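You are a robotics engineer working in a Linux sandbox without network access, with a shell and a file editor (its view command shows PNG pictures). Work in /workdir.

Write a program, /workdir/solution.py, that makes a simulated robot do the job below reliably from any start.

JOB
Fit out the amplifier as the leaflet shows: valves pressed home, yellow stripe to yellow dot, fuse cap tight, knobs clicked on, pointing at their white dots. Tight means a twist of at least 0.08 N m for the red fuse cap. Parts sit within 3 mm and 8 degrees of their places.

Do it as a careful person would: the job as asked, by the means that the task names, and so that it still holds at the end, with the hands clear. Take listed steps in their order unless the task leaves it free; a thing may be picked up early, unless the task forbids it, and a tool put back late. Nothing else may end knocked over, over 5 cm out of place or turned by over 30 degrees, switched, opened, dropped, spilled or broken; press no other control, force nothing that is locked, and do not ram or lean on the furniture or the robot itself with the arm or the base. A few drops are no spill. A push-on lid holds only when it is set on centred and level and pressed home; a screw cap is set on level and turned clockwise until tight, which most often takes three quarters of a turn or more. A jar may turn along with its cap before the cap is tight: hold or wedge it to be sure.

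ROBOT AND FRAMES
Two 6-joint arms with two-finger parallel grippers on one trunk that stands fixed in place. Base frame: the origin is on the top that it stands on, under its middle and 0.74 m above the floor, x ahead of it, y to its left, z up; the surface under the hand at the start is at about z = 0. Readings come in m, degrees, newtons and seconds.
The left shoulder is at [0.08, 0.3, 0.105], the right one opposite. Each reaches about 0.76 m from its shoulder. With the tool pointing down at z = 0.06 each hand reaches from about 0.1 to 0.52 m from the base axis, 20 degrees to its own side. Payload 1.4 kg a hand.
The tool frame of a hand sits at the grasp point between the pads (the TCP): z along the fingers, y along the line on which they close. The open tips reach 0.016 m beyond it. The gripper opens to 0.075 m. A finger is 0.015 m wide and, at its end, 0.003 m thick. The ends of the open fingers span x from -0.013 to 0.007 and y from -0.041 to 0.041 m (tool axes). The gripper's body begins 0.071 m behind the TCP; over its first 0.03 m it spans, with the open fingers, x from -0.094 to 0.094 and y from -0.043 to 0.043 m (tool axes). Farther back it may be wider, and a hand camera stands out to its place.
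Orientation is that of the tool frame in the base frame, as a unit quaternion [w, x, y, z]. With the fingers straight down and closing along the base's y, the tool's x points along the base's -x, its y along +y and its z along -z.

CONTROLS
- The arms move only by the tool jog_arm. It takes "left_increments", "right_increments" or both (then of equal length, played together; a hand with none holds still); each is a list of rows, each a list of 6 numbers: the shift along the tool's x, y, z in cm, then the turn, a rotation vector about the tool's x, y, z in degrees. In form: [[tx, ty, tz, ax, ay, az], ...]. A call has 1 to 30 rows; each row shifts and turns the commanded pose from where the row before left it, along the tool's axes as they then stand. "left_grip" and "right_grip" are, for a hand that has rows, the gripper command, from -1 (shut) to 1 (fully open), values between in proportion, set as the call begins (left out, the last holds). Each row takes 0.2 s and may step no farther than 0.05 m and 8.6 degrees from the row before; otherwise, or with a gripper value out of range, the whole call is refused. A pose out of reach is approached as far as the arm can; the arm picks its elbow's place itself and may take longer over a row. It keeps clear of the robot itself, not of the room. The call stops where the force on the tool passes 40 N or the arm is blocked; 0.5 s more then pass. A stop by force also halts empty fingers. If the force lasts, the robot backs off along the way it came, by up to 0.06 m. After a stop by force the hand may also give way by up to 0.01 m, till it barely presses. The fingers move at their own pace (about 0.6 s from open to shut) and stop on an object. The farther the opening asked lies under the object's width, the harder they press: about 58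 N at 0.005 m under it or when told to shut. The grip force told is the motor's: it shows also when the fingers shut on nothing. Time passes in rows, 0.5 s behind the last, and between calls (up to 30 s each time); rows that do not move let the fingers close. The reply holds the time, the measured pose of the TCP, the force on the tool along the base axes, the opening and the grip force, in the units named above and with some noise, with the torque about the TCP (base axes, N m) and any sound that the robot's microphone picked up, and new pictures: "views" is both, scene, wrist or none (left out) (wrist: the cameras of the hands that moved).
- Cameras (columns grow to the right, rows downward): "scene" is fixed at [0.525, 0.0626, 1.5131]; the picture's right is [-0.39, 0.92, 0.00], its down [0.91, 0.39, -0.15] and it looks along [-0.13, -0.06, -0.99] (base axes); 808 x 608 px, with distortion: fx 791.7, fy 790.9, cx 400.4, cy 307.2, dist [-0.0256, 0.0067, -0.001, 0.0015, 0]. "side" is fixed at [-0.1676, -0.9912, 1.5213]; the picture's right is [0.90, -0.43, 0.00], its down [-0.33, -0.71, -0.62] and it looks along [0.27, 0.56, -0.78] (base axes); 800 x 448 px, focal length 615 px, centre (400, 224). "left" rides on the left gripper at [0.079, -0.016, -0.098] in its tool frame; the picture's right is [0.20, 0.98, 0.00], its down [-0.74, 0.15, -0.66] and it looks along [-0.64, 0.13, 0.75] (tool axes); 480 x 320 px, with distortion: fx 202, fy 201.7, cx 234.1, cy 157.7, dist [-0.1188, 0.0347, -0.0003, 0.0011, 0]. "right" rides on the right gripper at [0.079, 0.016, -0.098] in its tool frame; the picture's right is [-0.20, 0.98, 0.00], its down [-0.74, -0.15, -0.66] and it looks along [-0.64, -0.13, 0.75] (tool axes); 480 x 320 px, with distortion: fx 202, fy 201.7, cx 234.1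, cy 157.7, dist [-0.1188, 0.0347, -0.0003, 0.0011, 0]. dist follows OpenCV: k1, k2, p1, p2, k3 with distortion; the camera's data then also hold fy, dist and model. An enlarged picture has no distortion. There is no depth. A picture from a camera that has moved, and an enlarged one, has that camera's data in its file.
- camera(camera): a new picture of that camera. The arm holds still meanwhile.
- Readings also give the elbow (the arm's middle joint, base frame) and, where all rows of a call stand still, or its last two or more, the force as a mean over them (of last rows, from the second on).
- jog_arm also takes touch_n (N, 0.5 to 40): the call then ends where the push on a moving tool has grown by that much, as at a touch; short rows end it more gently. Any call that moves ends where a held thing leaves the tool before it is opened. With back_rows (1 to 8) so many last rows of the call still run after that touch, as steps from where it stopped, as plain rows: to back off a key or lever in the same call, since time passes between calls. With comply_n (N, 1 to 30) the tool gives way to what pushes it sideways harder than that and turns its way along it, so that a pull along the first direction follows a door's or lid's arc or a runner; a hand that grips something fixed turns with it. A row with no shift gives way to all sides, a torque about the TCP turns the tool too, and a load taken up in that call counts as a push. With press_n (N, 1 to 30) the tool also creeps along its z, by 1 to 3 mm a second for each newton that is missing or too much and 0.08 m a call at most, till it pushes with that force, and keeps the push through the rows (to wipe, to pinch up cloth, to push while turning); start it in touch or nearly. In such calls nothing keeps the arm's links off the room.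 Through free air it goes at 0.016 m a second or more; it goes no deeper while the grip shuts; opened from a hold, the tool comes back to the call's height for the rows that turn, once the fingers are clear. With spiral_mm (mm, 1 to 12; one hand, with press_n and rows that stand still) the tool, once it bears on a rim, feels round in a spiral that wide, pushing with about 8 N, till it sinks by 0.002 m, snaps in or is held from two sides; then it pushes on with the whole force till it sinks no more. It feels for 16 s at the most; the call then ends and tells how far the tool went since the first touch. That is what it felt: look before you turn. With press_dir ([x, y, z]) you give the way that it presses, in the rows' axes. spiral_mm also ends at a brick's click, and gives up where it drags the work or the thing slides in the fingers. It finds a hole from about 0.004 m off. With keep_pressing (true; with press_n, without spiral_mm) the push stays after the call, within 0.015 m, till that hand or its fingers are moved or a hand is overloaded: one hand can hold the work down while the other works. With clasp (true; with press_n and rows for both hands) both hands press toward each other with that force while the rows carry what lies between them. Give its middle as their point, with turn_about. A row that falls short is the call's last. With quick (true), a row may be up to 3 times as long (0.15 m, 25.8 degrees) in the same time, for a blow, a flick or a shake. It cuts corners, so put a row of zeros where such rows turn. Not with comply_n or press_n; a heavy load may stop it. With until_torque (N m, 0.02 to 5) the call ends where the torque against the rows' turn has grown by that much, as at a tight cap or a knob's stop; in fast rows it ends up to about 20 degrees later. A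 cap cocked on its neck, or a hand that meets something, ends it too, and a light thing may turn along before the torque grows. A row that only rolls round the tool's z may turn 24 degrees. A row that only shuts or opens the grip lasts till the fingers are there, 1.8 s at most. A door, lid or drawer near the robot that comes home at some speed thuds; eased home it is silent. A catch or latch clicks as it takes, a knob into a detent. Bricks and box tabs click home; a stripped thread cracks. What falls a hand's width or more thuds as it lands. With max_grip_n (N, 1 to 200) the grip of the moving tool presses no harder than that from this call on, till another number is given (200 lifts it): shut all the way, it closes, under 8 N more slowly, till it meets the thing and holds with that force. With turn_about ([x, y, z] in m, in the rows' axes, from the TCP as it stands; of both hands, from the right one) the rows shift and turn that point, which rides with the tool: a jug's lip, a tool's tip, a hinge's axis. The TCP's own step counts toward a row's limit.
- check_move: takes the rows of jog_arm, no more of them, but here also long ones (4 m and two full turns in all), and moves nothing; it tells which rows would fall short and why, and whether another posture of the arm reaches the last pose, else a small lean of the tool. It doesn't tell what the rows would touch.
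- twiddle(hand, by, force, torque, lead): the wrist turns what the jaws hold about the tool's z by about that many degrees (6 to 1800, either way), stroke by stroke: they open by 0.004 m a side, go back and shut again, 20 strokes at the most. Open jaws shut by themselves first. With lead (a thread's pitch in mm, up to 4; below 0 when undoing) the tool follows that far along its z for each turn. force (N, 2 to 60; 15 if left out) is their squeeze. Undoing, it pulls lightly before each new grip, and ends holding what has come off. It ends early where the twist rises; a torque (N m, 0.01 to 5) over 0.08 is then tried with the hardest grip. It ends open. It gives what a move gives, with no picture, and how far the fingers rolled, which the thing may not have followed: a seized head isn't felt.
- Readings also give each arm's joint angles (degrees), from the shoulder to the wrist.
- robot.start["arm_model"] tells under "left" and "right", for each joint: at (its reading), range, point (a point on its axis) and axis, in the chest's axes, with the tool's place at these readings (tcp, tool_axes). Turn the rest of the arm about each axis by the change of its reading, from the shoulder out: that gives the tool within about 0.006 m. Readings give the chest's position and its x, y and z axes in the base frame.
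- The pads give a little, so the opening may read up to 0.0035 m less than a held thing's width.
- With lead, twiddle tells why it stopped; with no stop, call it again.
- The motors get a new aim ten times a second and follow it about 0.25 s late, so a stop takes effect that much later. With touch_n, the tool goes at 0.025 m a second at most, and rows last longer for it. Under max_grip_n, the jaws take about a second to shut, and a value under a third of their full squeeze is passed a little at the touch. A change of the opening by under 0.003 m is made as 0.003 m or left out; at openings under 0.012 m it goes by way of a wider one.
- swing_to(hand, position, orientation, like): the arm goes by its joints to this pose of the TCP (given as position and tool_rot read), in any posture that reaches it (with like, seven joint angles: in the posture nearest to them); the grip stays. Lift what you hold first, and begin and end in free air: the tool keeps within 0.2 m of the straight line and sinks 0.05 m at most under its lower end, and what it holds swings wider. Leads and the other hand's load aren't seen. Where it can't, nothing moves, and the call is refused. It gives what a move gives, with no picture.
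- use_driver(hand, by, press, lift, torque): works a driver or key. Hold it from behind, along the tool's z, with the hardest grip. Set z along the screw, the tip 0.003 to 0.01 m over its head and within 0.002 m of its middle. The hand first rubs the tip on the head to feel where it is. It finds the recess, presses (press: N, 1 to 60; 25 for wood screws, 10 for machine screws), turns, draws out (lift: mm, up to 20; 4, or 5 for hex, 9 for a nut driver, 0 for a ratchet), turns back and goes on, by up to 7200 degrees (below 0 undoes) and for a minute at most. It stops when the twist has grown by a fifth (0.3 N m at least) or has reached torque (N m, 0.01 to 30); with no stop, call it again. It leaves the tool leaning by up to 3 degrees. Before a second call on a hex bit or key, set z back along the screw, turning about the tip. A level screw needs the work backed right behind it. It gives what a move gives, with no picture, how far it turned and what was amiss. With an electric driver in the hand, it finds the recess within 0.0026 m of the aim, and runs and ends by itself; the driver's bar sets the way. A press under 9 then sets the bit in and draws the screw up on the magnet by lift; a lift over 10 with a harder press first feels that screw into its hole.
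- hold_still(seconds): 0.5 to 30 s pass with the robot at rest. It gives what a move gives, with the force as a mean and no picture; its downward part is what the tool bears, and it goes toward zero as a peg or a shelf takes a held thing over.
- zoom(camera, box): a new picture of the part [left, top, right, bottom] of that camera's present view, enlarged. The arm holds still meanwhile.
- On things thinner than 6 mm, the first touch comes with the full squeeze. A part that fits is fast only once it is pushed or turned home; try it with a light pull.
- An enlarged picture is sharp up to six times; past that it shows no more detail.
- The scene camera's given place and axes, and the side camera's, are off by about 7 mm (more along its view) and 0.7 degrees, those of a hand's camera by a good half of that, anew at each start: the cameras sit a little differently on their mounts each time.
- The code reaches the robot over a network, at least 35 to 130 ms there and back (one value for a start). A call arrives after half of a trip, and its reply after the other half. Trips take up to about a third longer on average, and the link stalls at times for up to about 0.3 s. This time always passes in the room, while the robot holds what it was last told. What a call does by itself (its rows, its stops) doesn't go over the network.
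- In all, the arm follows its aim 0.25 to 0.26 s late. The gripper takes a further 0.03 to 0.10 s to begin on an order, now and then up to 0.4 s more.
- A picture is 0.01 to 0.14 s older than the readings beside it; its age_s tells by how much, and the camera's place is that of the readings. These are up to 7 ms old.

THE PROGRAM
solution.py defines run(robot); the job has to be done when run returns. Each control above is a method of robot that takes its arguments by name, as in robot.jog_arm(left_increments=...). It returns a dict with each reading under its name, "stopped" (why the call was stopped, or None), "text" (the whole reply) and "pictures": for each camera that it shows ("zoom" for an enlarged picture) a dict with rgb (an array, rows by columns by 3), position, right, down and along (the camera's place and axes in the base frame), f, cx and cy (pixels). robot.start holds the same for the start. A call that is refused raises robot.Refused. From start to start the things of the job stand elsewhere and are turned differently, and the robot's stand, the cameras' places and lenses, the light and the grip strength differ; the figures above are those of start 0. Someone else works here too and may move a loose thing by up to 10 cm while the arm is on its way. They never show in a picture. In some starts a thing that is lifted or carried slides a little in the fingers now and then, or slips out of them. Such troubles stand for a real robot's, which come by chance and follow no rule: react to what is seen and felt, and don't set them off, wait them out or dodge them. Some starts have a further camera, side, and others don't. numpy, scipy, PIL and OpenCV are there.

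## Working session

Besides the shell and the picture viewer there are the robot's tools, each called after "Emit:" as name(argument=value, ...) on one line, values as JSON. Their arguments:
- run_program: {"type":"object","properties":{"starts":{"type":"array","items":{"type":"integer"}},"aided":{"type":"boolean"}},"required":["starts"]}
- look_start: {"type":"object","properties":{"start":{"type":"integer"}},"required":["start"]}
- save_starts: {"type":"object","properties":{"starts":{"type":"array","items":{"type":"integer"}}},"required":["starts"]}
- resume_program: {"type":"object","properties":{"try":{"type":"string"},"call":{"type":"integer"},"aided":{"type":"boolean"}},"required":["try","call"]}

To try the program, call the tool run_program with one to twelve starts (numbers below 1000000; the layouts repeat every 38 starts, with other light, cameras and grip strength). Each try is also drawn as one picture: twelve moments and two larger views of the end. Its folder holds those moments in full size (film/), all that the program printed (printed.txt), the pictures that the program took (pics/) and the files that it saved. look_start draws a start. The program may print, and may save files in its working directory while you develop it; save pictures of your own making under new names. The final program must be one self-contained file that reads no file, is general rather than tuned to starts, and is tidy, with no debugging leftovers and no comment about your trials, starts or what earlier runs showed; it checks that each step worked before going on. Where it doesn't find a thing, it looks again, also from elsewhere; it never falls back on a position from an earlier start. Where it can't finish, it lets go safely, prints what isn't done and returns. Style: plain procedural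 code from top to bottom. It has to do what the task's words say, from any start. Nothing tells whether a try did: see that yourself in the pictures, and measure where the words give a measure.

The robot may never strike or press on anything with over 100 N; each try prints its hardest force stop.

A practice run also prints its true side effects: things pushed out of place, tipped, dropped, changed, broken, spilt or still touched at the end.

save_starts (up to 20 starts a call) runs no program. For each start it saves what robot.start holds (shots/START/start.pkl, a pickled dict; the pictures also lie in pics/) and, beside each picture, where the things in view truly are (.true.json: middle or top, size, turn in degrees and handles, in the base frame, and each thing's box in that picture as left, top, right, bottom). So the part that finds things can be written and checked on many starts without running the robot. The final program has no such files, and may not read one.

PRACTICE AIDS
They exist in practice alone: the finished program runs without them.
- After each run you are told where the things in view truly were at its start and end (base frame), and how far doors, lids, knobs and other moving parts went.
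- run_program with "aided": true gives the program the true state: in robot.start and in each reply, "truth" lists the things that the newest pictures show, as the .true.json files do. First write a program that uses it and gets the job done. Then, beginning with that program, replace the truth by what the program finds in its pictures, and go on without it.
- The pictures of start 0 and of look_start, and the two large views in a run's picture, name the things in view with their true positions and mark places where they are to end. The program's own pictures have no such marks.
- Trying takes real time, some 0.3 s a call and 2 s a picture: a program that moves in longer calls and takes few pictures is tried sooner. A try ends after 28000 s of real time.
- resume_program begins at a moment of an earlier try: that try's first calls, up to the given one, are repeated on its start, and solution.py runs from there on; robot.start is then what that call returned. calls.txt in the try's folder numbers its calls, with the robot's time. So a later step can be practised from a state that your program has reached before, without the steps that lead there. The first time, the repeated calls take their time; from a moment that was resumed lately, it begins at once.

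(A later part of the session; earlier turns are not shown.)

```bash
cd /workdir; cat src/g_planning.py src/y_setup.py src/z_run.py
```

```text
# ---------------------------------------------------------------- choosing grips and places

# Ways to grip each part: at which height, how far toward the fingertips, how wide it is there (mm), and a cost.
GRIPS = {"tall": [(38, 7, 29, 0), (52, 7, 29, 0), (66, 7, 29, 0), (52, 11.5, 29, 1), (11, 11.5, 32, 1)],
         "short": [(38, 7, 28, 0), (38, 11.5, 28, 1), (11, 11.5, 32, 1)],
         "fat": [(58, 5, 44, 0), (58, 11, 44, 1), (11, 11.5, 32, 1.5)],
         "can": [(52, 7, 39, 0), (67, 7, 39, 0)],
         "fuse": [(28, 11, 6, 0)], "cap": [(19, 9, 26, 0)], "knob": [(12, 9, 24, 0)]}
SQUEEZE = {"tall": 50, "short": 50, "fat": 50, "can": 11, "fuse": 18, "cap": 28, "knob": 50}  # N
STEPS = 36
SPINS = np.arange(STEPS) * 2 * np.pi / STEPS
TILTS = np.array([0, 10, 20, 32, 45, 56, 67, 78, 90, 105, 120, 135, 148]) * DEG
MARKED = VALVES + ("knob",)  # parts whose spin matters
# How far above its seat a part first touches the chassis, and where else it may catch on the way down (mm).
LEDGES = {"tall": (13,), "short": (13,), "fat": (13,), "can": (72, 35, 14), "fuse": (18,), "cap": (17, 7), "knob": (12,)}


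def grip_families(kind):
    """For each way to grip a part: tool poses in its frame by azimuth and tilt, the width, and the cost."""
    families = []
    for height, depth, width, cost in GRIPS[kind]:
        grips = shift(height * MM * UP) @ turn(1, np.pi + np.r_[TILTS, -TILTS[1:]]) @ shift(-depth * MM * UP)
        balls = np.vstack([finger_balls((width + 1) * MM), body_balls("left")])
        grips = grips[(solid_distance(SOLIDS[kind], carry(grips, balls[:, :3])) > balls[:, 3]).all(1)]
        families.append((turn(2, SPINS)[:, None] @ grips, width * MM, cost))
    return families


def backed_off(hand, kind, poses, grips):
    """Tool poses from which open fingers slide straight onto a part; pitched outward where the wrist needs it."""
    down, across = np.maximum(-grips[..., 2, 2], 1e-3), np.maximum(length(grips[..., :2, 2]), 1e-3)
    over_top = (HEIGHT[kind] + 10 * MM + 6 * MM * across - carry(grips, FINGERTIP)[..., 2]) / down
    distance = np.minimum(over_top, (GRIPS[kind][0][2] / 2 + 12) * MM / across + 10 * MM)
    plain = poses @ grips @ shift(np.multiply.outer(-distance, UP))
    tip = carry(plain, FINGERTIP)
    pivot = shift(tip) @ turn(2, np.arctan2(*(tip - shoulder(hand)).T[1::-1]).T)
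    pitched = pivot @ turn(1, -12 * DEG) @ inverse(pivot) @ plain
    return np.where((joints_for(hand, plain)[1] > 5 * DEG)[..., None, None], plain, pitched)


def grip_costs(hand, item, poses, grips, rise, opening):
    """How awkward it is to take or leave a part at poses with grips; infinite where it cannot be done.

    The part has to `rise` straight up, and the fingers need room to stand at an `opening`.
    Grips that are only planned need more room, as they never come out quite so.
    """
    least_room, least_gap = (0.7 * DEG, 0.2 * MM) if item is S.arm[hand].held and grips.ndim == 2 else (2.5 * DEG, 1.2 * MM)
    poses, grips = np.broadcast_arrays(poses, grips)
    tools = poses @ grips
    costs, able = np.full(tools.shape[:-2], np.inf), nominal_joints(hand, tools)[1] & (tools[..., 2, 2] < 0.3)
    able &= (carry(tools, body_balls(hand)[:, :3])[..., 2] > 0.01).all(-1)
    tools, backed = tools[able], backed_off(hand, item.kind, poses[able], grips[able])
    joints, room = joints_for(hand, np.stack([tools, backed, lifted(tools, rise)]))
    room = np.minimum(room, 82 * DEG - np.abs(joints[..., 4])).min(0)
    free = np.where((room > least_room) & (np.ptp(joints, axis=0).max(-1) < 50 * DEG), np.inf, 0.0)
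    things = [other for other in S.things if other is not item] + arm_things(OTHER[hand], parked(OTHER[hand]))
    for along in (0.0, 1.0, 0.5):
        left = free > least_gap
        rows = joints[0][left] + along * (joints[1][left] - joints[0][left])
        free[left] = np.minimum(free[left], clearance(hand, rows, finger_balls(opening), things, 0.012) - 3 * MM * along)
    found = np.maximum(1.5 - room / (7 * DEG), 0) ** 2 + np.maximum(1.6 - free / (5 * MM), 0) ** 2
    for rows in joints[:2, free > least_gap]:
        found[free > least_gap] += np.clip(2 - own_gap(hand, rows, finger_balls(opening)) / 0.015, 0, 2)
    for failed in S.shunned:
        apart = np.linalg.norm((tools - failed)[:, :3], axis=1) @ [0, 1, 2, 50]
        found += 4 * np.exp(-apart ** 2)
    costs[able] = np.where(free > least_gap, found, np.inf)
    return costs


def leaving_costs(hand, item, sites, grips, width):
    """Costs, by site, spin and grip, of setting a part down; the first site is its seat in the amplifier."""
    tilt = np.arccos(np.clip(-grips[..., 2, 2], -1, 1))
    costs = []
    for number, site in enumerate(sites):
        poses = site @ turn(2, SPINS) if grips.ndim == 2 else site
        rise = (7 + LEDGES[item.kind][0]) * MM if number == 0 else 0.02
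        slant = tilt / (30 * DEG) if number == 0 else tilt / (90 * DEG) * (lean(site) < 1)
        costs.append(grip_costs(hand, item, poses, grips, rise, width + 8 * MM) + slant ** 2)
    return np.array(costs)


def table_spots(item, count):
    """Free places on the table, spread out: for each hand in turn a roomy one near the amplifier."""
    spots = lattice(np.arange(0.1, 0.5, 0.02), np.arange(-0.54, 0.55, 0.02), [0])
    others = [other for other in S.things if other is not item] + fixed_things()
    room = gap(spots[:, None] + 0.02 * UP, 0.0, others, -1.0, 0.1) - HEIGHT[item.kind] / 2
    merit, chosen = 12 * np.minimum(room, 0.04) - length(spots - S.chassis.pose[:3, 3]) - np.abs(spots[:, 1]), []
    for hand in list(SIDE) * (count // 2):
        fit = (room > 0.022) & (np.abs(length((spots - shoulder(hand))[:, :2]) - 0.33) < 0.14)
        if fit.any():
            chosen.append(spots[fit][merit[fit].argmax()])
            room[length(spots - chosen[-1]) < 0.07] = 0
    return chosen


def resting_sites(item, choice):
    """Poses in which a part may be set down on its way: none, upright ones, or also lying ones."""
    sites = []
    if choice > 0 and item.kind in VALVES:
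        others = [other for other in solid_things(item) if other.kind not in HOLES]
        sites += [hole for hole in holes() if overlap("can", hole, others) < 0]
    elif choice > 0 and item.kind == "fuse":
        sites += [block.pose @ shift(FUSE_HOLE - 14 * MM * UP) for block in S.things if block.kind == "small block"]
    elif choice > 0:
        sites += [shift(spot) for spot in table_spots(item, 6)]
    if choice > 1:
        lying = resting(item.kind, LEANS[item.kind][0] * DEG if item.kind in VALVES else np.pi / 2)
        sites += [shift(spot + 2 * MM * UP) @ turn(2, angle) @ lying for spot in table_spots(item, 6) for angle in SPINS[::6]]
    return sites


def prospects(item, seat, choice):
    """Sites for a part, and the costs of the rest of its way: from each site and spin, and from each grip.

    A valve is seated only once its stripe has shown plainly, in the hand or standing in a block.  So the
    costs by hand and grip come twice: with the stripe's place exactly known, and without.
    """
    sites, families = [seat] + resting_sites(item, choice), grip_families(item.kind)
    costs = np.concatenate([np.stack([leaving_costs(hand, item, sites, grips, width) + cost / 2 for hand in SIDE], 1)
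                            for grips, width, cost in families], -1).astype(np.float32)
    doubled = np.concatenate([costs, costs], 2)
    spun = [doubled[:, :, k:k + STEPS] for k in range(STEPS)]  # spin, site, hand, azimuth, tilt
    remaining = np.full((len(sites), STEPS), np.inf, np.float32)
    remaining[0, :1 if item.kind in MARKED else STEPS] = 0
    seating = np.min([some[0] + rest for some, rest in zip(spun, remaining[0])], 0)
    cameras = carry(np.concatenate([grips for grips, _, _ in families], 1), S.arm["left"].mount[:3, 3] * [1, 0, 1])
    in_hand = unit(cameras - np.array([16, 0, 11]) * MM)[..., 0] > 0.33
    toward = [unit(shoulder(nearer_first(site[:3, 3])[0]) - site[:3, 3]) for site in sites]
    on_site = np.array([((site @ turn(2, SPINS))[:, :3, 0] @ way > 0.3) & (lean(site) < 1) for site, way in zip(sites, toward)])
    for _ in range(5):
        detour = np.min([(some[1:] + rest[1:, None, None, None]).min(0, initial=np.inf) for some, rest in zip(spun, remaining.T)], 0)
        sure = np.minimum(detour, seating)
        unsure = np.where(in_hand | (item.kind not in VALVES), sure, detour)
        for spin, some in enumerate(spun):
            remaining[1:, spin] = 3 + (some[1:] + np.where(on_site[1:, spin, None, None, None], sure, unsure)).min((1, 2, 3))
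    return SimpleNamespace(sites=sites, remaining=remaining, seating=seating, sure=sure, unsure=unsure)


def nearer_first(point):
    return sorted(SIDE, key=lambda hand: length(point - shoulder(hand)))


PLAYS = (7 * MM, 3.5 * MM)  # room on either side between the open fingers and a part


def taking_costs(item, pose):
    """Costs, by play, hand, azimuth and tilt, of taking a part up from a pose."""
    families = grip_families(item.kind)
    return np.array([[np.hstack([grip_costs(hand, item, pose, grips, 0.022, width + 2 * play) + cost / 2
                                 for grips, width, cost in families]) + (play < 5 * MM) for hand in SIDE]
                     for play in PLAYS])


def plan(item, seat):
    """The first grip on the cheapest way to a part's seat, with set-downs and new grips where needed."""
    taking, known = taking_costs(item, item.pose), item.mark == "exact" and lean(item.pose) < 1
    if not np.isfinite(taking).any():
        return None
    for choice in range(3):
        ahead = prospects(item, seat, choice)
        total = taking + np.minimum(ahead.sure if known else ahead.unsure, 60)  # with no way in sight, move it anyhow
        if total.min() < taking.min() + 4 + 7 * choice:
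            break
    play, hand, azimuth, tilt = best = np.unravel_index(total.argmin(), total.shape)
    grip, width = [(grip, width) for grips, width, _ in grip_families(item.kind) for grip in grips[azimuth]][tilt]
    direct = (known or item.kind not in MARKED) and ahead.seating[best[1:]] <= ahead.sure[best[1:]]
    return SimpleNamespace(cost=total.min(), item=item, hand=list(SIDE)[hand], grip=grip, width=width,
                           opening=width + 2 * PLAYS[play], seat=seat, direct=direct, tries=0)


def cradles(item):
    """Tool poses, in a lying part's frame, in which half open fingertips rest on it; with the opening and a cost."""
    for height, width in sorted({(height * MM, width * MM) for height, _, width, _ in GRIPS[item.kind]}):
        for share, cost in ((0.75, 0.0), (0.5, 1.0)):
            roll, slant, flip = lattice(np.arange(-30, 31, 10) * DEG, np.arange(-60, 61, 15) * DEG, (0, np.pi)).T
            tips = np.outer(np.sqrt(1 - share ** 2) * width / 2 + 6 * MM * np.abs(np.sin(slant)), [1, 0, 0]) + height * UP
            grips = (turn(2, np.arctan2(*item.pose[2, 1::-1]) + roll) @ shift(tips) @ turn(1, slant - np.pi / 2)
                     @ turn(2, flip) @ shift(-FINGERTIP))
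            yield grips, share * width, cost + (roll / (25 * DEG)) ** 2 + (slant / (60 * DEG)) ** 2


def plan_drag(item):
    """A way to drag a lying part over the table to where the fingers get round it."""
    balls, others = part_balls(item.kind), [other for other in S.things if other is not item] + fixed_things()
    moves = np.arange(0, 0.14, 0.012)[:, None] * turn(2, SPINS + heading(item.pose @ turn(1, -np.pi / 2)))[:, None, :3, 0]
    poses = shift(moves) @ item.pose
    room = gap(carry(poses, balls[:, :3]).reshape(-1, len(balls), 3), balls[:, 3], others, -1.0).reshape(moves.shape[:2])
    ways = np.where(np.minimum.accumulate(room, 1) > min(room[0, 0], 2 * MM) - 2 * MM, length(moves) / 0.04, np.inf)
    options = []
    for hand in SIDE:
        for grips, opening, extra in cradles(item):
            costs = grip_costs(hand, item, item.pose, grips, 0.01, opening) + extra
            options += [(cost, hand, grip, opening, more) for cost, grip, more in zip(costs, grips, extra) if cost < np.inf]
    options = sorted(options, key=lambda option: option[0])[:12]
    if not options:
        return None
    along = np.array([np.maximum.accumulate(grip_costs(hand, item, poses, grip, 0.01, opening), 1) + more
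                      for _, hand, grip, opening, more in options])
    totals, tried = along.min(0) + ways + np.maximum(3 - room / (8 * MM), 0) ** 2, []
    totals[:, :2] = np.inf
    while np.isfinite(totals).any() and len(tried) < 10:
        way, step = np.unravel_index(totals.argmin(), totals.shape)
        tried.append((totals[way, step] + 2 * min(taking_costs(item, poses[way, step]).min(), 15), way, step))
        totals[length(moves - moves[way, step]) < 0.02] = np.inf
    if not tried:
        return None
    cost, way, step = min(tried)
    _, hand, grip, opening, _ = options[along[:, way, step].argmin()]
    return SimpleNamespace(cost=cost, item=item, hand=hand, grip=grip, opening=opening, move=moves[way, step])


def choose_place(route):
    """The best pose in which to leave the part as it is now held, and whether that is its seat.

    After two failures the seat is left for another grip, after three only the table will do.
    """
    item, grip = route.item, inverse(S.arm[route.hand].hold)
    for choice in range(3):
        ahead = prospects(item, route.seat, choice)
        sites, remaining = ahead.sites, ahead.remaining
        remaining[1:] = np.minimum(remaining[1:], 99)
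        remaining[0] += np.inf if route.tries > 2 or (item.kind in MARKED and item.mark != "exact") else 0
        remaining[[route.tries > 3 and in_block(item.kind, site) is not None for site in sites]] = np.inf
        total = leaving_costs(route.hand, item, sites, grip, route.width) + remaining
        site, spin = np.unravel_index(total.argmin(), total.shape)
        if total.min() < (4 + 7 * choice if choice < 2 else np.inf):
            return sites[site] @ turn(2, SPINS[spin]), site == 0
    return any_place(route), False


def any_place(route):
    """A pose in which to leave a part low over the table, leaning as it now hangs in the fingers."""
    hand, item, arm = route.hand, route.item, S.arm[route.hand]
    pose = tool(hand) @ arm.hold
    pose = shift([-pose[0, 3], -pose[1, 3], 3 * MM - lowest(hand, arm.joints, load_balls(hand))]) @ pose
    poses = np.concatenate([shift(spot) @ turn(2, SPINS) @ pose for spot in table_spots(item, 20)])
    costs = grip_costs(hand, item, poses, inverse(arm.hold), 0.02, route.width + 8 * MM)
    if not np.isfinite(costs).any():
        raise Setback(f"there is no place for the {NAMES[item.kind]}")
    route.tries = max(route.tries, 4)
    return poses[costs.argmin()]


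def in_block(kind, pose):
    """The block in which a part at this pose stands, if any."""
    return next((item for item in S.things if item.kind in HOLES and overlap(kind, lifted(pose, -0.02), [item]) > 0), None)


NAMES = {"tall": "tall valve", "short": "short valve", "fat": "fat valve", "can": "screening can", "fuse": "fuse",
         "cap": "fuse cap", "knob": "knob"}


def seats():
    """The parts' kinds and seats, in the chassis frame, in the order of the leaflet's steps."""
    valves = zip(["tall"] * 4 + ["fat"] + ["short"] * 2, shift(SOCKETS) @ turn(2, -np.pi / 2))
    cans = [("can", shift([x, y, PLATE])) for x, y, _ in SOCKETS[5:]]
    fuse = [("fuse", shift(HOLDER - 18 * MM * UP)), ("cap", shift(HOLDER - 7 * MM * UP))]
    knobs = [("knob", shift(shaft - 12 * MM * UP) @ turn(2, np.pi / 2)) for shaft in SHAFTS]
    return list(valves) + cans + fuse + knobs


# ---------------------------------------------------------------- the job

PATIENCE = 7  # setbacks with one part before giving up


def set_up(robot):
    S.robot, S.things, S.shunned, S.ghosts, S.random = robot, [], [], [], np.random.default_rng(0)
    S.lens, S.clicked, S.tight, S.strayed = robot.start["pictures"], False, False, set()
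    S.scene_pose = stated_pose(S.lens["scene"])
    S.arm = {hand: SimpleNamespace(errors=USUAL_ERRORS.copy(), sightings=[], held=None, asked=0.075, refuge=None,
                                   mount=inverse(read_pose(robot.start, hand))
                                   @ stated_pose(robot.start["pictures"][hand])) for hand in SIDE}
    take_in(robot.start)
    for arm in S.arm.values():
        arm.aim = arm.joints


def rise(hand):
    """Lift the hand from among the parts at the start and swing it out of the way."""
    aim = S.arm[hand].aim
    pose, swing = link_frames(hand, aim)[6], turn(2, aim[0])
    aims = []
    for share in np.linspace(0.2, 1, 5):
        raised = swing @ turn(1, -35 * DEG * share) @ inverse(swing) @ pose
        raised[:3, 3] = pose[:3, 3] + 0.13 * share * UP
        aims.append(nominal_joints(hand, raised)[0])
    send(hand, aims + [np.r_[aim[0], parked(hand)[1:]], parked(hand), parked(hand)])


def find_chassis():
    """Fix the frame: find the chassis and the leaflet, and locate the scene camera against the chassis."""
    for swing in (125, 90, 60):
        view = look("scene")
        rough, _ = socket_pattern(view, shift([0.4, 0, 0]), 0.4, np.arange(0, 360, 2) * DEG)
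        close = look("scene", corners(thing("chassis", rough)))
        pose = chassis_from(close, rough, 0.03)
        located = pose is not None and locate_camera(close, pose, (0.01, 0.7 * DEG))
        if located:
            S.chassis, S.scene_pose, view.pose = thing("chassis", pose), located[0], located[0]
            S.things, S.last_seen = [S.chassis, thing("leaflet", find_leaflet(view))], pose[:3, 3]
            return
        for hand in SIDE:
            park(hand, swing - 30)
    raise Setback("the amplifier is not to be seen")


def draw_back(hand):
    """Get a hand clear after a setback, and see whether it still holds its part."""
    arm = S.arm[hand]
    if arm.held:
        send(hand, [arm.aim] * 4)
        if not holds(hand, arm.route.width - 3 * MM):
            log('LOST', arm.held.kind)  # dev
            forget(arm.held)
            arm.held = None
    if arm.refuge is not None and length((tool(hand) - arm.refuge)[:3, 3]) > 6 * MM:
        refuge, arm.refuge = arm.refuge, None
        glide(hand, refuge)


def loose(kind):
    return [item for item in S.things if item.kind == kind and not item.home]


def fetch(kind, seat):
    """Take up one of the loose parts of a kind, or first drag it clear if it is wedged."""
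    inspect_new()
    if not loose(kind):
        survey([kind])
    options = [(taking_costs(item, item.pose).min(), item) for item in loose(kind)]
    # A leaning valve may topple, and a standing one is in the way of the others.
    options.sort(key=lambda option: option[0] / 2 + np.interp(lean(option[1].pose) / DEG, (5, 12, 45, 80), (0, -2, -2, 2)))
    for cost, item in options:
        route = cost > (4.5 if item.drags < 2 else 99) and lean(item.pose) > 1.2 and plan_drag(item)
        if route and route.cost < 2 * cost:
            log('=== drag', kind, route.hand, 'cost %.1f' % route.cost, 'at', middle(item) * 100, route.move * 1000, (item.pose @ route.grip)[:3, 2], route.opening * 1000)  # dev
            return drag(route)
        route = plan(item, seat)
        if route:
            log('=== leg', kind, route.hand, 'cost %.1f' % route.cost, 'at', middle(item) * 100, 'lean', round(lean(item.pose) / DEG), item.mark, 'tilt', round(180 - lean(route.grip) / DEG), 'h', round(carry(route.grip, 7 * MM * UP)[2] * 1000), 'open', round(route.opening * 1000), 't', round(S.reply['t']))  # dev
            return pick_up(route)
    raise Setback(f"no {NAMES[kind]} can be reached")


def fitted(kind, seat):
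    return next((item for item in S.things
                 if item.home and item.kind == kind and length((item.pose - seat)[:2, 3]) < 5 * MM), None)


def fit_part(kind, seat):
    """Bring one part of a kind to a seat, with new grips where needed and a new look round after each setback."""
    trouble, setbacks = None, 0
    for _ in range(24):
        try:
            if trouble:
                for hand in SIDE:
                    draw_back(hand)
                survey([kind])
                trouble = None
            checkpoint('leg')  # dev
            holding = [arm.route for arm in S.arm.values() if arm.held]
            if holding:
                put_down(holding[0])
            elif not fitted(kind, seat):
                fetch(kind, seat)
            elif kind == "cap" and not S.tight:
                screw_on(fitted(kind, seat))
            else:
                return
        except Setback as error:
            log('SETBACK', str(error)[:150])  # dev
            trouble, setbacks = error, setbacks + 1
            if setbacks > PATIENCE:
                raise
    raise Setback(f"no grip takes the {NAMES[kind]} to its seat")


def prepare():
    for hand in SIDE:
        rise(hand)
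    find_chassis()
    for hand in SIDE:
        calibrate(hand)
        park(hand)
    checkpoint('cal')  # dev
    survey()


def withdraw(hand):
    """Put down what a hand still holds, and park it."""
    arm = S.arm[hand]
    for _ in range(4):
        try:
            draw_back(hand)
            if arm.held:
                arm.route.tries = max(arm.route.tries, 2)
                put_down(arm.route)
            return park(hand)
        except Setback as trouble:
            print(trouble)


def run(robot):
    set_up(robot)
    steps = seats()
    try:
        prepare()
        while steps:
            kind, seat = steps[0]
            fit_part(kind, S.chassis.pose @ seat)
            steps.pop(0)
    except Setback as trouble:
        print(f"Stopped: {trouble}. Not fitted: {', '.join(NAMES[kind] for kind, _ in steps)}.")
    for hand in SIDE:
        withdraw(hand)
```

```bash
cd /workdir; cat src/i_handling.py
```

```text
# ---------------------------------------------------------------- taking and leaving parts

def held_pose(hand):
    return tool(hand) @ S.arm[hand].hold


def uphill(hand):
    """The turn about the tool's y axis that brings its z axis nearest to straight up."""
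    return np.arctan2(*tool(hand)[2, [0, 2]])


def fit_hold(hand, view):
    """The held part's pose in a picture, and whether it has slid.

    The picture tells little of depth, so the part stays as it was gripped unless it has plainly sunk or swung.
    """
    arm, kind, frame = S.arm[hand], S.arm[hand].held.kind, tool_at(hand, view.joints)

    def fit(upward, drop, pivot, doubts):
        level = turn(1, upward)
        start = thing(kind, frame @ level @ shift(-drop * MM * UP) @ turn(1, pivot * DEG) @ inverse(level) @ arm.gripped)
        return fit_outline(start, [view], frame @ level, np.repeat([MM, DEG], 3) * doubts, solid_things(arm.held))

    stood = lean(turn(1, -arm.upward) @ arm.gripped) < 20 * DEG
    firm, score = fit(arm.upward, 0, 0, (1.2, 0.7, 0.05, 1, 0.7 if stood else 2, 1))
    options = [(score, firm)]
    hidden = gap(toward_eye(view, corners(arm.held)), 0.0, solid_things(arm.held), -1.0, 0.0) < -MM
    if hidden.mean() < 0.3 and kind != "fuse":  # a finger's edge may pass for a fuse
        for upward, drop in lattice((arm.upward, uphill(hand)), np.arange(4, 0.3 * HEIGHT[kind] / MM, 7)):
            pose, found = fit(upward, drop, 0, (1, 0.7, 2.5, 1, 1.5, 1))
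            far = length((pose - firm)[:3, 3]) > min(4 * MM, HEIGHT[kind] / 7)
            options.append((found / (1.1 if kind in VALVES else 1.2) * (far and found > 0.45), pose))
        for pivot in (0,) if max(found for found, _ in options) > 0.55 else (0, -20, 20, -40, 40):
            pose, found = fit(arm.upward, 0, pivot, (4, 0.7, 4, 1, 9, 1))
            options.append((found / (1.3 if kind in VALVES else 1.55) * (found > 0.45), pose))
    best = np.argmax([found for found, _ in options])
    S.scores = round(score, 2), round(max([found for found, _ in options[1:]] or [0]), 2), best  # dev
    return options[best][1], best > 0


def measure_hold(hand):
    """Look how the part sits in the fingers."""
    arm, item = S.arm[hand], S.arm[hand].held
    if not holds(hand, arm.route.width - 3 * MM):
        raise Setback(f"the {NAMES[item.kind]} has slipped from the fingers")
    item.pose = held_pose(hand)
    view = look(hand, around(corners(item), 0.014))
    frame, (item.pose, has_slid) = tool_at(hand, view.joints), fit_hold(hand, view)
    log('hold', *S.scores[:2], 'apart %d' % S.scores[2], 'SLID' * bool(has_slid), 'moved', (inverse(frame) @ item.pose - arm.gripped)[:3, 3] * 1000, to_vector(inverse(frame) @ item.pose @ inverse(arm.gripped))[3:] / DEG, 'w %.1f' % (arm.opening * 1000), versus(item, view))  # dev
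    if item.kind in MARKED:
        before, known = item.pose, item.kind == "knob" and item.mark == "exact"
        measure_spin(item, view)
        log('  spin', item.mark, item.profile)  # dev
        change = heading(inverse(before) @ item.pose)
        if known and abs(change) < 8 * DEG:  # a pointer shows less well in the hand than on the table
            item.pose = before @ turn(2, 0.35 * change)
    arm.hold = inverse(frame) @ item.pose
    arm.gripped = arm.hold if has_slid else arm.gripped @ turn(2, heading(inverse(arm.gripped) @ arm.hold))


def holds(hand, width):
    """Whether the fingers stand as far apart as something of this width would keep them."""
    return S.arm[hand].opening > max(width - 7 * MM, 2 * MM)


def reach_for(hand, item, grip, opening):
    """Bring the open fingers round a part, after a last look at it."""
    park(OTHER[hand])
    if opening < S.arm[hand].asked:
        set_jaws(hand, opening)
    S.shunned.append(item.pose @ grip)  # till it has worked
    travel(hand, nearest_joints(hand, backed_off(hand, item.kind, item.pose, grip)))
    set_jaws(hand, opening)
    expected, view = middle(item), close_look(hand, item)
    score = refit(item, [view], 1 * MM, slack(item))
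    trial = stand_in(item)
    if score < 0.55 and (wider := settle(trial, [view], 1.5 * MM, slack(item))) > score + 0.08:
        item.pose, score = trial.pose, wider
    log('reach', item.kind, hand, round(score, 2), (middle(item) - expected) * 1000, versus(item, view))  # dev
    if score < 0.3 or length(middle(item) - expected) > 8 * MM:
        raise Setback(f"the {NAMES[item.kind]} is not where it was")
    ready, grasp = backed_off(hand, item.kind, item.pose, grip), item.pose @ grip
    for pose in [ready] + list(between(ready, grasp, 0.02)):
        glide(hand, pose)
        miss = steer(hand, pose, FINGERTIP / 2, 1 * MM)
        if miss > 3 * MM:
            raise Setback(f"something is in the fingers' way, {miss / MM:.0f} mm off")
    S.shunned.pop()


def shut(hand, kind, width):
    """Close the fingers on a part and check that they hold it."""
    arm, opening = S.arm[hand], S.arm[hand].asked
    set_jaws(hand, 0.0, SQUEEZE[kind])
    send(hand, [arm.aim] * 2)
    if not holds(hand, width) or arm.opening > width + 4 * MM:
        log('  shut at', arm.opening * 1000)  # dev
        S.shunned.append(tool(hand))
        set_jaws(hand, opening)
        raise Setback(f"the fingers did not close on the {NAMES[kind]}")


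def pick_up(route):
    hand, item, arm = route.hand, route.item, S.arm[route.hand]
    item.checked = False
    reach_for(hand, item, route.grip, route.opening)
    shut(hand, item.kind, route.width)
    if item.mark == "exact" and lean(item.pose) > 1:  # closing fingers may roll a lying valve
        item.mark = "rough"
    arm.held, arm.hold, item.checked = item, inverse(route.grip), True
    arm.hold[[0, 2], 3] = (inverse(tool(hand)) @ item.pose)[[0, 2], 3]
    arm.gripped, arm.upward = arm.hold, uphill(hand)
    arm.refuge, arm.route = lifted(tool(hand), 0.022), route
    glide(hand, arm.refuge)
    measure_hold(hand)


def drag(route):
    """Rest the fingertips on a lying part and draw it over the table."""
    hand, item, arm = route.hand, route.item, S.arm[route.hand]
    item.checked, item.drags = False, item.drags + 1
    reach_for(hand, item, inverse(item.pose) @ lifted(item.pose @ route.grip, 5 * MM), route.opening)
    start, item.mark = item.pose @ route.grip, "unseen"
    bias = arm.aim - joints_for(hand, lifted(start, 5 * MM))[0]
    arm.refuge, lead = None, np.zeros(3)
    for part in [*np.linspace(0, 1, int(length(route.move) / 0.02) + 2), 1, 1]:
        wanted = shift(part * route.move) @ start
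        send(hand, [bearing(hand, shift(lead - 2 * MM * UP) @ wanted, FINGERTIP, 5) + bias] * 2, 0.12)
        behind = carry(wanted, FINGERTIP) - carry(tool(hand), FINGERTIP)
        log('  dragging', round(part, 2), behind * 1000, S.reply[hand + '_force'])  # dev
        if behind[2] > 8 * MM:  # the fingertips have slid off
            break
        lead = lead + 0.7 * behind * [1, 1, 0]
        lead = unit(lead) * min(length(lead), 0.025)
    log('  dragged', route.move * 1000, (tool(hand) - start)[:3, 3] * 1000, S.reply[hand + '_force'])  # dev
    item.pose = shift((tool(hand) - start)[:3, 3] * [1, 1, 0]) @ item.pose
    relax(hand)
    set_jaws(hand, route.opening + 6 * MM)
    glide(hand, lifted(tool(hand), 0.012))
    S.shunned.append(start)  # in case that the part has not come along


def hover(hand, pose):
    """Bring the held part to a pose, and note how far the joints' aim has to lead them for that."""
    arm, target = S.arm[hand], pose @ inverse(S.arm[hand].hold)
    glide(hand, target)
    steer(hand, target, arm.hold[:3, 3])
    arm.bias = arm.aim - joints_for(hand, target)[0]


def aim_for(hand, pose, force=0.0):
    """The joint aim with which the held part, held up at a pose, presses down with a force."""
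    arm = S.arm[hand]
    return bearing(hand, pose @ inverse(arm.hold), arm.hold[:3, 3], force) + arm.bias


def offset(hand, pose):
    return (held_pose(hand) - pose)[:3, 3]


def tap(hand, pose, depth, force, first=()):
    """Lower the held part from just over a pose to some depth under it, adding a light force."""
    steps = ((4 * MM, 0), (4 * MM, 0), (-depth / 2, 0), (-depth, force), (-depth, force))
    send(hand, [*first] + [aim_for(hand, lifted(pose, height), push) for height, push in steps], 0.12)


def feel_height(hand, goal, ledge):
    """Touch down beside the way in to learn how low the held part truly hangs.

    The picture of the hold leaves its depth in doubt, so most of a small error lies along the line of sight.
    A large one means that the part has sunk in the fingers.
    """
    arm = S.arm[hand]
    beside = shift(-(11 if arm.held.kind == "cap" else 8) * MM * S.chassis.pose[:3, 1]) @ lifted(goal, ledge)
    hover(hand, lifted(beside, 6 * MM))
    for lower in (0.0, 4 * MM, 8 * MM):
        tap(hand, lifted(beside, -lower), 3 * MM, 4)
        error = offset(hand, beside)[2] + 0.5 * MM
        log('  felt', offset(hand, beside) * 1000, S.reply[hand + '_force'])  # dev
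        if error > -4 * MM - lower:
            break
    else:
        raise Setback(f"the {NAMES[arm.held.kind]} does not touch down")
    ray, small = unit(held_pose(hand)[:3, 3] - camera_pose(hand)[:3, 3]), abs(error) < 4 * MM
    change = -error * np.r_[small * ray[:2] * ray[2] / (ray[2] ** 2 + 0.3), 1]
    log('  change', change * 1000, round(ray[2], 2))  # dev
    send(hand, [aim_for(hand, lifted(beside, error + 5 * MM))] * 3, 0.12)
    arm.gripped = arm.hold = shift(change @ tool(hand)[:3, :3]) @ (arm.hold if small else arm.gripped)
    arm.upward = uphill(hand)
    if not small:
        measure_hold(hand)


def seek(hand, goal, ledge, play):
    """Tap round about, at the likeliest place first, till the held part sinks past a ledge.

    Returns the goal, moved sideways to where the part went in.  A part with much `play` is lowered deep but
    without force, as force makes the arm give way sideways where nothing holds it.
    """
    depth, force = (3 * MM, 4) if play < 2 * MM else (7.5 * MM, 0)
    hover(hand, lifted(goal, ledge + 4 * MM))
    places = lattice(*[np.arange(-14, 15) * play / 3] * 2, [0])
    odds = (1 + (0.6 * length(places) / play) ** 2) ** -2.5
    near = np.exp(-(length(places[:, None] - places) / play) ** 4)
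    drift, aims = np.zeros(3), []
    for _ in range(20):
        target = places[(near @ odds).argmax()]
        tap(hand, shift(target - drift) @ lifted(goal, ledge), depth, force, aims)
        reached = offset(hand, goal) * [1, 1, 0]
        log('  tap', round(ledge * 1000), target[:2] * 1000, offset(hand, goal) * 1000, S.reply[hand + '_force'])  # dev
        if 1.5 * MM < ledge - offset(hand, goal)[2] <= 3 * MM:  # half way in, held back by friction
            sink(hand, shift(reached) @ goal, ledge - depth - MM, 2 * force or 2)
        if ledge - offset(hand, goal)[2] > 3 * MM:
            return shift(reached if force else target) @ goal
        drift += 0.4 * (reached - target)
        odds *= 1 - 0.8 * np.exp(-(length(places - reached) / play) ** 4)
        aims = [aim_for(hand, shift(reached) @ lifted(goal, ledge + 5 * MM))]
    send(hand, aims, 0.12)
    raise Setback(f"the {NAMES[S.arm[hand].held.kind]} does not go in")


def sink(hand, goal, height, force):
    """Press the held part lightly toward a height over its goal; returns the height that it gets to."""
    send(hand, [aim_for(hand, lifted(goal, height), force)] * 2, 0.12)
    log('  sink', round(height * 1000), force, offset(hand, goal) * 1000, S.reply[hand + '_force'], S.reply.get('heard', ''))  # dev
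    return offset(hand, goal)[2]


def relax(hand):
    send(hand, [S.arm[hand].joints] * 2, 0.3)


def can_turn(hand, pose):
    """Whether the arm has room to turn the held part to this pose."""
    arm = S.arm[hand]
    joints, room = joints_for(hand, pose @ inverse(arm.hold))
    return (room > DEG and abs(joints[4]) < 84 * DEG
            and clearance(hand, joints[None], finger_balls(arm.opening), obstacles(hand))[0] > 0)


def find_key(hand, goal):
    """Turn a valve to and fro till the key of its spigot drops into the slot; returns the goal as then turned."""
    for angle in (0, 8, -8, -16, 16, 24, -24, -32, 32):
        tried = goal @ turn(2, angle * DEG)
        if (not angle or can_turn(hand, tried)) and sink(hand, tried, 5 * MM, 9) < 6.8 * MM:
            return tried
    S.arm[hand].held.mark = "unseen"
    raise Setback("the valve's key does not find its slot")


def centre_key(hand, goal):
    """Turn a valve lightly within its key's play; if the slot stops it early, returns the goal in the slot's middle."""
    angles = [angle for angle in (11, -11, 18, -18, 25, -25) if can_turn(hand, goal @ turn(2, angle * DEG))]
    for angle in angles[:2] if angles[:2] == [11, -11] else angles:
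        tried, way = goal @ turn(2, angle * DEG), np.sign(angle)
        sink(hand, tried, 5 * MM, 3)
        lag = way * heading(inverse(held_pose(hand)) @ tried)
        log('  key', angle, lag / DEG, S.reply[hand + '_torque'][2])  # dev
        if lag > 1.7 * DEG:
            middle_of_slot = tried @ turn(2, -way * (lag + KEY_PLAY))
            return middle_of_slot if can_turn(hand, middle_of_slot) else goal
    return goal


def press_home(hand, goal):
    """Give a valve or a knob a firm push, harder if need be, till it snaps home."""
    free = sink(hand, goal, 5 * MM * (S.arm[hand].held.kind in VALVES), 9)
    for force in (20, 25, 30, 35):
        light, firm = (aim_for(hand, lifted(goal, offset(hand, goal)[2]), push) for push in (9, force))
        try:
            send(hand, [light, firm, firm, firm, light])
        except Setback as trouble:  # the robot may end a hard push by itself
            log('  stop', force, S.clicked)  # dev
        relax(hand)
        log('  relaxed', force, S.clicked, offset(hand, goal) * 1000, to_vector(inverse(goal) @ held_pose(hand))[3:] / DEG)  # dev
        if S.clicked or offset(hand, goal)[2] < free - 3 * MM:
            return
    raise Setback(f"the {NAMES[S.arm[hand].held.kind]} does not snap home")


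def let_go(hand, opening, pose):
    """Open the fingers and draw them off the part, which stays at a pose."""
    arm, item = S.arm[hand], S.arm[hand].held
    relax(hand)
    set_jaws(hand, opening)
    arm.refuge = backed_off(hand, item.kind, held_pose(hand), inverse(arm.hold))
    arm.held, item.pose = None, pose
    glide(hand, arm.refuge)


def carry_over(hand, pose, height):
    """Take the held part to some height over a pose; returns whether it is then still held as was thought."""
    arm = S.arm[hand]
    log('put', arm.held.kind, pose[:3, 3] * 1000, 'lean', round(lean(pose) / DEG), 'tilt', round(180 - lean(arm.hold) / DEG))  # dev
    travel(hand, nearest_joints(hand, lifted(pose, height) @ inverse(arm.hold)))
    before = arm.hold
    measure_hold(hand)
    change = to_vector(arm.hold @ inverse(before))
    return length(change[:3]) < 5 * MM and length(change[3:]) < 6 * DEG


def set_aside(hand, pose, opening, regardless):
    """Leave the held part in a hole of a block or on the table; if `regardless`, even where it stops short."""
    item, block = S.arm[hand].held, in_block(S.arm[hand].held.kind, pose)
    if block:
        trial, view = stand_in(block), look(hand)
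        score = refit(trial, [view], 1.5 * MM)
        log('  block', round(score, 2), round(colour_match(trial, [view]), 2), (trial.pose @ inverse(block.pose) @ pose - pose)[:3, 3] * 1000, versus(trial, view))  # dev
        if score < 0.18 and colour_match(block, [view]) < 0.25:
            raise Setback(f"the {block.kind} is not where it was")
        if score > 0.4:
            pose, block.pose = trial.pose @ inverse(block.pose) @ pose, trial.pose
        pose = seek(hand, pose, 13.5 * MM, 3 * MM)
    else:
        hover(hand, lifted(pose, 5 * MM))
    if sink(hand, pose, 0.0, 2.5) > 11 * MM and not regardless:
        raise Setback(f"the {NAMES[item.kind]} does not go down")
    item.checked = lean(pose) < 1 and (item.kind not in VALVES or item.mark == "exact") and not regardless
    let_go(hand, opening, shift(offset(hand, pose) * [1, 1, 0]) @ pose)


def insert(hand, seat, opening):
    """Fit the held part into its seat, let go, and check that it is there."""
    item, goal = S.arm[hand].held, seat
    ledges, S.clicked = np.array(LEDGES[item.kind]) * MM, False
    if item.kind not in ("can", "fuse"):
        feel_height(hand, seat, ledges[0])
    if item.kind in ("cap", "can"):  # it passes the fuse or the glass with room to spare
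        hover(hand, lifted(seat, ledges[0] + 4 * MM))
        ledges = ledges[1:]
    for ledge in ledges:
        goal = seek(hand, goal, ledge, (2 if item.kind == "can" else 1.5) * MM)
    if item.kind in VALVES:
        goal = centre_key(hand, find_key(hand, goal))
    elif all(sink(hand, goal, -3 * MM, force) > 0.55 * ledges[-1] for force in (0, 3)):
        raise Setback(f"the {NAMES[item.kind]} does not go down")
    if item.kind in MARKED:
        press_home(hand, goal)
    seat, item.home = lifted(seat, -4 * MM * (item.kind == "fuse")), True
    let_go(hand, opening, seat)
    view = close_look(hand, item)
    score = refit(item, [view], (1.2 if item.kind in VALVES else 0.7) * MM, 2 * MM)
    if item.kind == "knob":
        measure_spin(item, view)
    error = to_vector(inverse(seat) @ item.pose)
    log('seated', round(score, 2), error * np.repeat([1000, 1 / DEG], 3), item.kind == 'knob' and item.profile, versus(item, view))  # dev
    if score < 0.4 or abs(error[2]) > 3 * MM or abs(error[5]) > 5 * DEG:
        item.pose = seat
        score = inspect(item, 2 * MM)
        error = to_vector(inverse(seat) @ item.pose)
        log('  again', error * np.repeat([1000, 1 / DEG], 3))  # dev
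    if score < 0.25 or abs(error[2]) > 4 * MM or (item.kind == "knob" and abs(error[5]) > 6 * DEG):
        item.home = item.checked = False
        raise Setback(f"the {NAMES[item.kind]} is not in its seat")
    item.pose = seat


def put_down(route):
    """Leave the held part in its seat if this grip allows, else where a better grip can be had."""
    route.tries += 1
    pose, seated = choose_place(route)
    if route.direct and not seated:
        S.shunned.append(route.seat @ route.grip)
        route.direct = False
    S.shunned.append(pose @ inverse(S.arm[route.hand].hold))
    if not carry_over(route.hand, pose, (LEDGES[route.item.kind][0] + 7 if seated else 20) * MM):
        log('  hold changed')  # dev
        route.tries -= 0.75  # the place is chosen anew
    elif seated:
        insert(route.hand, pose, route.width + 8 * MM)
    else:
        set_aside(route.hand, pose, route.width + 8 * MM, route.tries > 3)
    S.shunned.pop()


def stroke_for(cap):
    """The hand and the longest run of grips through which it can turn the cap clockwise."""
    grips, width, _ = grip_families("cap")[0]
    lowest_place, runs = lifted(cap.pose, HOLDER_TOP - 7 * MM - THREAD - cap.pose[2, 3]), []
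    for hand in SIDE:
        costs = grip_costs(hand, cap, lowest_place, grips, THREAD, width + 9 * MM)
        for tilt in range(grips.shape[1]):
            for first in range(STEPS):
                azimuths = (first - np.arange(16)) % STEPS
                run = costs[azimuths, tilt]
                for count in range(3, np.isfinite(np.cumsum(run)).sum() + 1):
                    runs.append((np.log(count - 1.5) - 0.3 * run[:count].max() - grips[0, tilt, 2, 2] * 2, hand, grips[azimuths[:count], tilt]))
    if not runs:
        raise Setback("there is no room to turn the fuse cap")
    return max(runs, key=lambda run: run[0])[1:]


def twist(hand, poses):
    """Turn the gripped cap through these tool poses; returns how far the hand lags and which torque it meets."""
    try:
        send(hand, [bearing(hand, pose, FINGERTIP / 2, 2) for pose in [*poses, poses[-1]]], 0.7)
    except Setback:
        return np.array([np.pi, 0.0])
    log('  lag', round(to_vector(tool(hand) @ inverse(poses[-1]))[5] / DEG, 2), S.reply[hand + '_torque'], S.reply[hand + '_grasp_force'])  # dev
    return np.array([to_vector(tool(hand) @ inverse(poses[-1]))[5], S.reply[hand + "_torque"][2]])


def screw_on(cap):
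    """Turn the cap, stroke by stroke, till it has stood against the fingers' twist in three grips running."""
    hand, grips = stroke_for(cap)
    width, seat = GRIPS["cap"][0][2] * MM, S.chassis.pose @ shift(HOLDER - 7 * MM * UP)
    reach_for(hand, cap, grips[0], width + 9 * MM)
    log('stroke', hand, 10 * (len(grips) - 1), 'tilt', np.arccos(-grips[0, 2, 2]) / DEG)  # dev
    place, turned, stands, readings = cap.pose, 0, 0, [np.zeros(2)] * 3
    while stands < 3 and turned < 1800:
        poses = lifted(place, seat[2, 3] - place[2, 3] - min((turned + 60) / 360 * LEAD, THREAD)) @ grips
        steer(hand, poses[0], FINGERTIP / 2, 1 * MM)
        shut(hand, "cap", width)
        for steps in np.array_split(np.arange(1, len(grips)), (len(grips) + 2) // 4):
            readings.append(twist(hand, poses[steps]))
            stands = (stands + 1) * (readings[-1] - np.percentile(readings, 35, 0) > [1 * DEG, 0.13]).any()
            turned += 10 * len(steps)
            if stands:
                break
        log('  turned', turned, stands)  # dev
        set_jaws(hand, width + 9 * MM)
        send(hand, joints_for(hand, poses[[*range(steps[-1], 0, -2), 0, 0]])[0], 0.8)
    glide(hand, backed_off(hand, "cap", place, grips[0]))
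    cap.pose, view = lifted(place, seat[2, 3] - place[2, 3] - THREAD), close_look(hand, cap)
    score = refit(cap, [view], 0.7 * MM, 2 * MM)
    log('screwed', round(score, 2), (cap.pose - seat)[:3, 3] * 1000, versus(cap, view))  # dev
    if stands < 3 or cap.pose[2, 3] > seat[2, 3] - THREAD / 2:
        raise Setback("the fuse cap is not tight")
    S.tight = True
```

```bash
cd /workdir; cat tools/ed.py tools/res.sh dev/harness.py dev/full.py; cat tools/dry.py; cat dev/drop.py
```

```text
import glob
def sub(old,new):
    hits=[f for f in glob.glob('/workdir/src/[a-z]_*.py') if old in open(f).read()]
    assert len(hits)==1 and open(hits[0]).read().count(old)==1,(hits,old[:80])
    s=open(hits[0]).read();open(hits[0],'w').write(s.replace(old,new))
def redef(name,new):
    import re
    for f in glob.glob('/workdir/src/[a-z]_*.py'):
        s=open(f).read();m=re.search(r'^def %s\(.*?(?=^\S|\Z)'%name,s,re.S|re.M) if ('def %s('%name) in s else None
        if m:
            m=re.compile(r'^def %s\(.*?\n(?=\n\n\S|\Z)'%name,re.S|re.M).search(s)
            open(f,'w').write(s[:m.start()]+(new.strip('\n')+'\n' if new else '')+s[m.end()+(0 if new else 2):]);return
    raise KeyError(name)
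#!/bin/sh
# res.sh <run folder> <call> [code]: build a program that goes on from that checkpoint
cd /workdir
cat > dev/_res.py <<EOT
def run(robot):
    restore(robot, 'runs/$1/ck_$2.pkl'); S.truth = robot.start.get('truth') or S.truth
    guarded(lambda: (${3:-work()}))
EOT
tools/build.sh _res


# ======== development harness (not in the final program)
import pickle, time, traceback, os, glob, re
np.set_printoptions(precision=1, suppress=True, linewidth=200)
LOG = open('log.txt', 'w')
PEAK = [200]
def log(*a):
    rss = __import__('resource').getrusage(0).ru_maxrss >> 10
    if rss > PEAK[0] + 40: PEAK[0] = rss; print('[%d] RSS %d before %s' % (getattr(S, 'calls', 0), rss, a[0]), file=LOG)
    print(re.sub(r'np\.float\d+|np\.', '', ' '.join(['[%d]' % getattr(S, 'calls', 0)] + [('%.2f' % x if isinstance(x, (float, np.floating)) else str(x)) for x in a])), file=LOG, flush=True)
WALL = {}; LIMIT = 3000
class Counted:
    def __init__(self, robot):
        self.robot, self.start, self.Refused = robot, robot.start, robot.Refused
    def __getattr__(self, name):
        def call(**k):
            S.calls += 1
            if S.reply['t'] > LIMIT if hasattr(S, 'reply') else 0: raise RuntimeError('time limit')
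            t0 = time.time(); r = getattr(self.robot, name)(**k)
            w = WALL.setdefault(name, [0, 0]); w[0] += 1; w[1] += time.time() - t0
            if r.get('truth'):
                S.truth = r['truth']
                for t in S.truth:
                    if 'chassis' in t['name']: S.true_chassis = t
            if r.get('stopped') or r.get('heard') not in (None, 'snap'): log('  !!', name, r.get('stopped'), r.get('heard'))
            return r
        return call
def checkpoint(name):
    pickle.dump({k: v for k, v in vars(S).items() if k != 'robot'}, open(f'ck_{S.calls}.pkl', 'wb'))
def restore(robot, path):
    vars(S).update(pickle.load(open('/workdir/' + path, 'rb')))
    S.robot = Counted(robot)
TRUE_NAME = {'tall':'tall v','fat':'fat v','short':'short v','can':'screen','knob':'knob','cap':'fuse cap','large block':'large','small block':'small','fuse':'cartr'}
def snap(it, view):
    w = SimpleNamespace(**vars(view)); w.rgb = view.rgb.astype(np.uint8); w.colours = {}
    os.makedirs('v', exist_ok=True)
    pickle.dump((w, it.kind, it.pose, [(o.kind, o.pose) for o in solid_things(it) if length(o.pose[:3, 3] - it.pose[:3, 3]) > .008 or o.kind != it.kind], getattr(S, 'truth', None)), open('v/%d.pkl' % S.calls, 'wb'))
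def versus(it, view=None):
    if view: snap(it, view)
    if not getattr(S, 'truth', None) or not hasattr(S, 'true_chassis'): return ''
    c = S.true_chassis; F = S.chassis.pose @ inverse(shift([*c['centre'][:2], 0]) @ turn(2, c['yaw'] * DEG))
    mine = carry(it.pose, [0, 0, (HEIGHT[it.kind] - .013 * (it.kind in VALVES)) / 2])
    T = [t for t in S.truth if TRUE_NAME[it.kind] in t['name']]
    if not T: return '| no truth'
    t = min(T, key=lambda t: length(carry(F, np.array(t['centre'])) - mine))
    s = '| err %s lean %.0f/%.0f' % ((mine - carry(F, np.array(t['centre']))) * 1000, lean(it.pose) / DEG, t['tilt'])
    if it.kind in MARKED and lean(it.pose) < .2: s += ' spin %.0f' % (wrap(heading(it.pose) - heading(F) - (t['yaw'] + (90 if it.kind == 'knob' else -90)) * DEG) / DEG)
    return s
def keep(name, o):
    pickle.dump(o, open(name + '.pkl', 'wb'))
PATIENCE = 4
def work(kinds=PARTS):
    try:
        for kind, seat in seats():
            if kind in kinds:
                fit_part(kind, S.chassis.pose @ seat)
    except Setback as e: print('GAVE UP', e); log('GAVE UP', e)
    for hand in SIDE: withdraw(hand)
def begin(robot):
    S.calls = 0; set_up(Counted(robot)); S.truth = robot.start.get('truth')
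    for t in S.truth or []:
        if 'chassis' in t['name']: S.true_chassis = t
def guarded(f):
    t0 = time.process_time()
    try: f()
    except Exception:
        log(traceback.format_exc()); print(traceback.format_exc()[-300:])
    checkpoint('end'); log('END t', S.reply['t'], 'cpu', time.process_time() - t0, 'rss', __import__('resource').getrusage(0).ru_maxrss >> 10, {k: (n, round(w)) for k, (n, w) in WALL.items()})
def keep_views(name, views, item=None):
    if views:
        keep('%s_%d' % (name, S.calls), ([SimpleNamespace(**(vars(v) | {'colours': {}})) for v in views], item, S.things, getattr(S, 'truth', None), getattr(S, 'true_chassis', None)))
def run(robot):
    begin(robot)
    guarded(lambda: (prepare(), work()))
# dry run of work() on the kinematic mock with vision stubbed:  dry.py start
import sys
exec(open('/workdir/tools/lib.py').read());exec(open('/workdir/tools/mock.py').read());exec(open('/workdir/tools/surv.py').read())
i=int(sys.argv[1]);d=glob.glob(f'/workdir/runs/024_start{i}/ck_cal.pkl')[0];vars(S).update(pickle.load(open(d,'rb')))
S.things=pickle.load(open(f'/workdir/data/things{i}.pkl','rb'));S.chassis=S.things[0];S.clicked=False;S.shunned=[];S.ghosts=[];S.calls=0;S.truth=None
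S.tight=False;S.last_seen=np.zeros(3)
for it in S.things:it.home=it.checked=False;it.drags=0;it.mark="unseen";it.true=np.random.uniform(0,7)
os.makedirs('/tmp/dry',exist_ok=True);os.chdir('/tmp/dry');exec(open('/workdir/dev/harness.py').read());checkpoint=lambda n:0
for a in S.arm.values():a.aim=a.joints;a.refuge=None
m=Mock(S.reply);S.robot=Counted(m);t0=time.time()
fit_outline=lambda it,*a:(it.pose,.9+.01*(it.kind==getattr(it,'stands_for',it).kind));colour_match=lambda *a:1.
def measure_spin(it,v):
    sq=1 if it.kind=='knob' else (it.pose@turn(2,it.true))[:3,0]@unit(v.pose[:3,3]-carry(it.pose@turn(2,it.true),[.016,0,.011]));it.profile=round(sq,2)
    if sq>.28 or (sq>.05 and it.mark=='unseen'):it.pose=it.pose@turn(2,it.true);it.true=0;it.mark='exact' if sq>.28 else 'rough'
    return sq>.05
inspect0=inspect
def inspect(it):
    b=it.pose@turn(2,it.true);inspect0(it);it.true=heading(inverse(it.pose)@b)
shut0=shut
def shut(hand,kind,width):
    try:shut0(hand,kind,width)
    except Setback:S.shunned=[]
    m.w[hand]=S.arm[hand].opening=width
tap0=tap
def tap(hand,pose,depth,force,first=()):
    tap0(hand,pose,depth,force,first)
    if sys._getframe(1).f_code.co_name=='feel_height':send(hand,[aim_for(hand,lifted(pose,-.001))])
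twist0=twist;tw=[0]
def twist(hand,poses):
    tw[0]+=10*len(poses);return twist0(hand,poses)+[0,.3*(tw[0]>1080)]
guarded(work);print('robot time',round(m.t),'calls',m.n,'cpu',round(time.time()-t0))
def experiment():
    prepare()
    rng = np.random.default_rng(int(S.reply['t'] * 10)); done = []
    S.before = look('scene')
    for kind, seat in seats()[7:]:
        seat = S.chassis.pose @ seat
        for item in loose(kind):
            route = plan(item, seat)
            if route: break
        else: continue
        hand = route.hand; arm = S.arm[hand]
        try:
            pick_up(route)
            pose, seated = choose_place(route)
            goal = nearest_joints(hand, lifted(pose, (LEDGES[kind][0] + 7 if seated else 20) * MM) @ inverse(arm.hold))
            path = plan_path(hand, arm.aim, goal, .03, .2) or plan_path(hand, arm.aim, goal, .02, .05)
            if not path: continue
            rows = np.vstack([subdivided(a, b, DEG) for a, b in zip([arm.aim] + path, path)])
            n = int(len(rows) * rng.uniform(.05, .8)); send(hand, list(rows[:n:3]) + [rows[n]] * 2)
            at = held_pose(hand)[:3, 3]
            try: set_jaws(hand, .07)
            except Setback: pass
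            arm.held = None; forget(item); done.append((kind, at)); log('dropped', kind, at * 1000)
            send(hand, [arm.aim] * 8); park(hand)
        except Setback as e:
            log('SETBACK', e); draw_back(hand); park(hand)
    for hand in SIDE: park(hand)
    V = [look('scene')]; T = list(S.truth)
    for x, y in lattice((.1, .3, .5), (-.4, -.2, 0, .2)):
        V.append(look('scene', around(np.array([x, y, 0]), .17))); V[-1].spot = np.array([x, y, 0])
        T += [t for t in S.truth if not any(t['name'] == u['name'] and length(np.subtract(t['centre'], u['centre'])) < .005 for u in T)]
    checkpoint('dropped'); W = []; n = S.calls
    c = S.true_chassis; F = S.chassis.pose @ inverse(shift([*c['centre'][:2], 0]) @ turn(2, c['yaw'] * DEG))
    for t in T:
        if any(TRUE_NAME[k] in t['name'] for k in ('can', 'knob', 'cap', 'fuse')):
            p = carry(F, np.array(t['centre'])); log('lies', t['name'], p * 1000, t['tilt'])
            hand, choices = lookouts(p, (.2, .32), 45 * DEG) if t['tilt'] > 10 else (None, None)
            for k in range(2 if hand else 0):
                travel(hand, choices[length(choices - S.arm[hand].aim).argmin() if k == 0 else rng.integers(len(choices))])
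                W.append((t, look(hand, around(p, .06))))
    keep('dropped', (V, W, T, F, done, n, S.before))
    for hand in SIDE: park(hand)
def run(robot):
    begin(robot); guarded(experiment)
```

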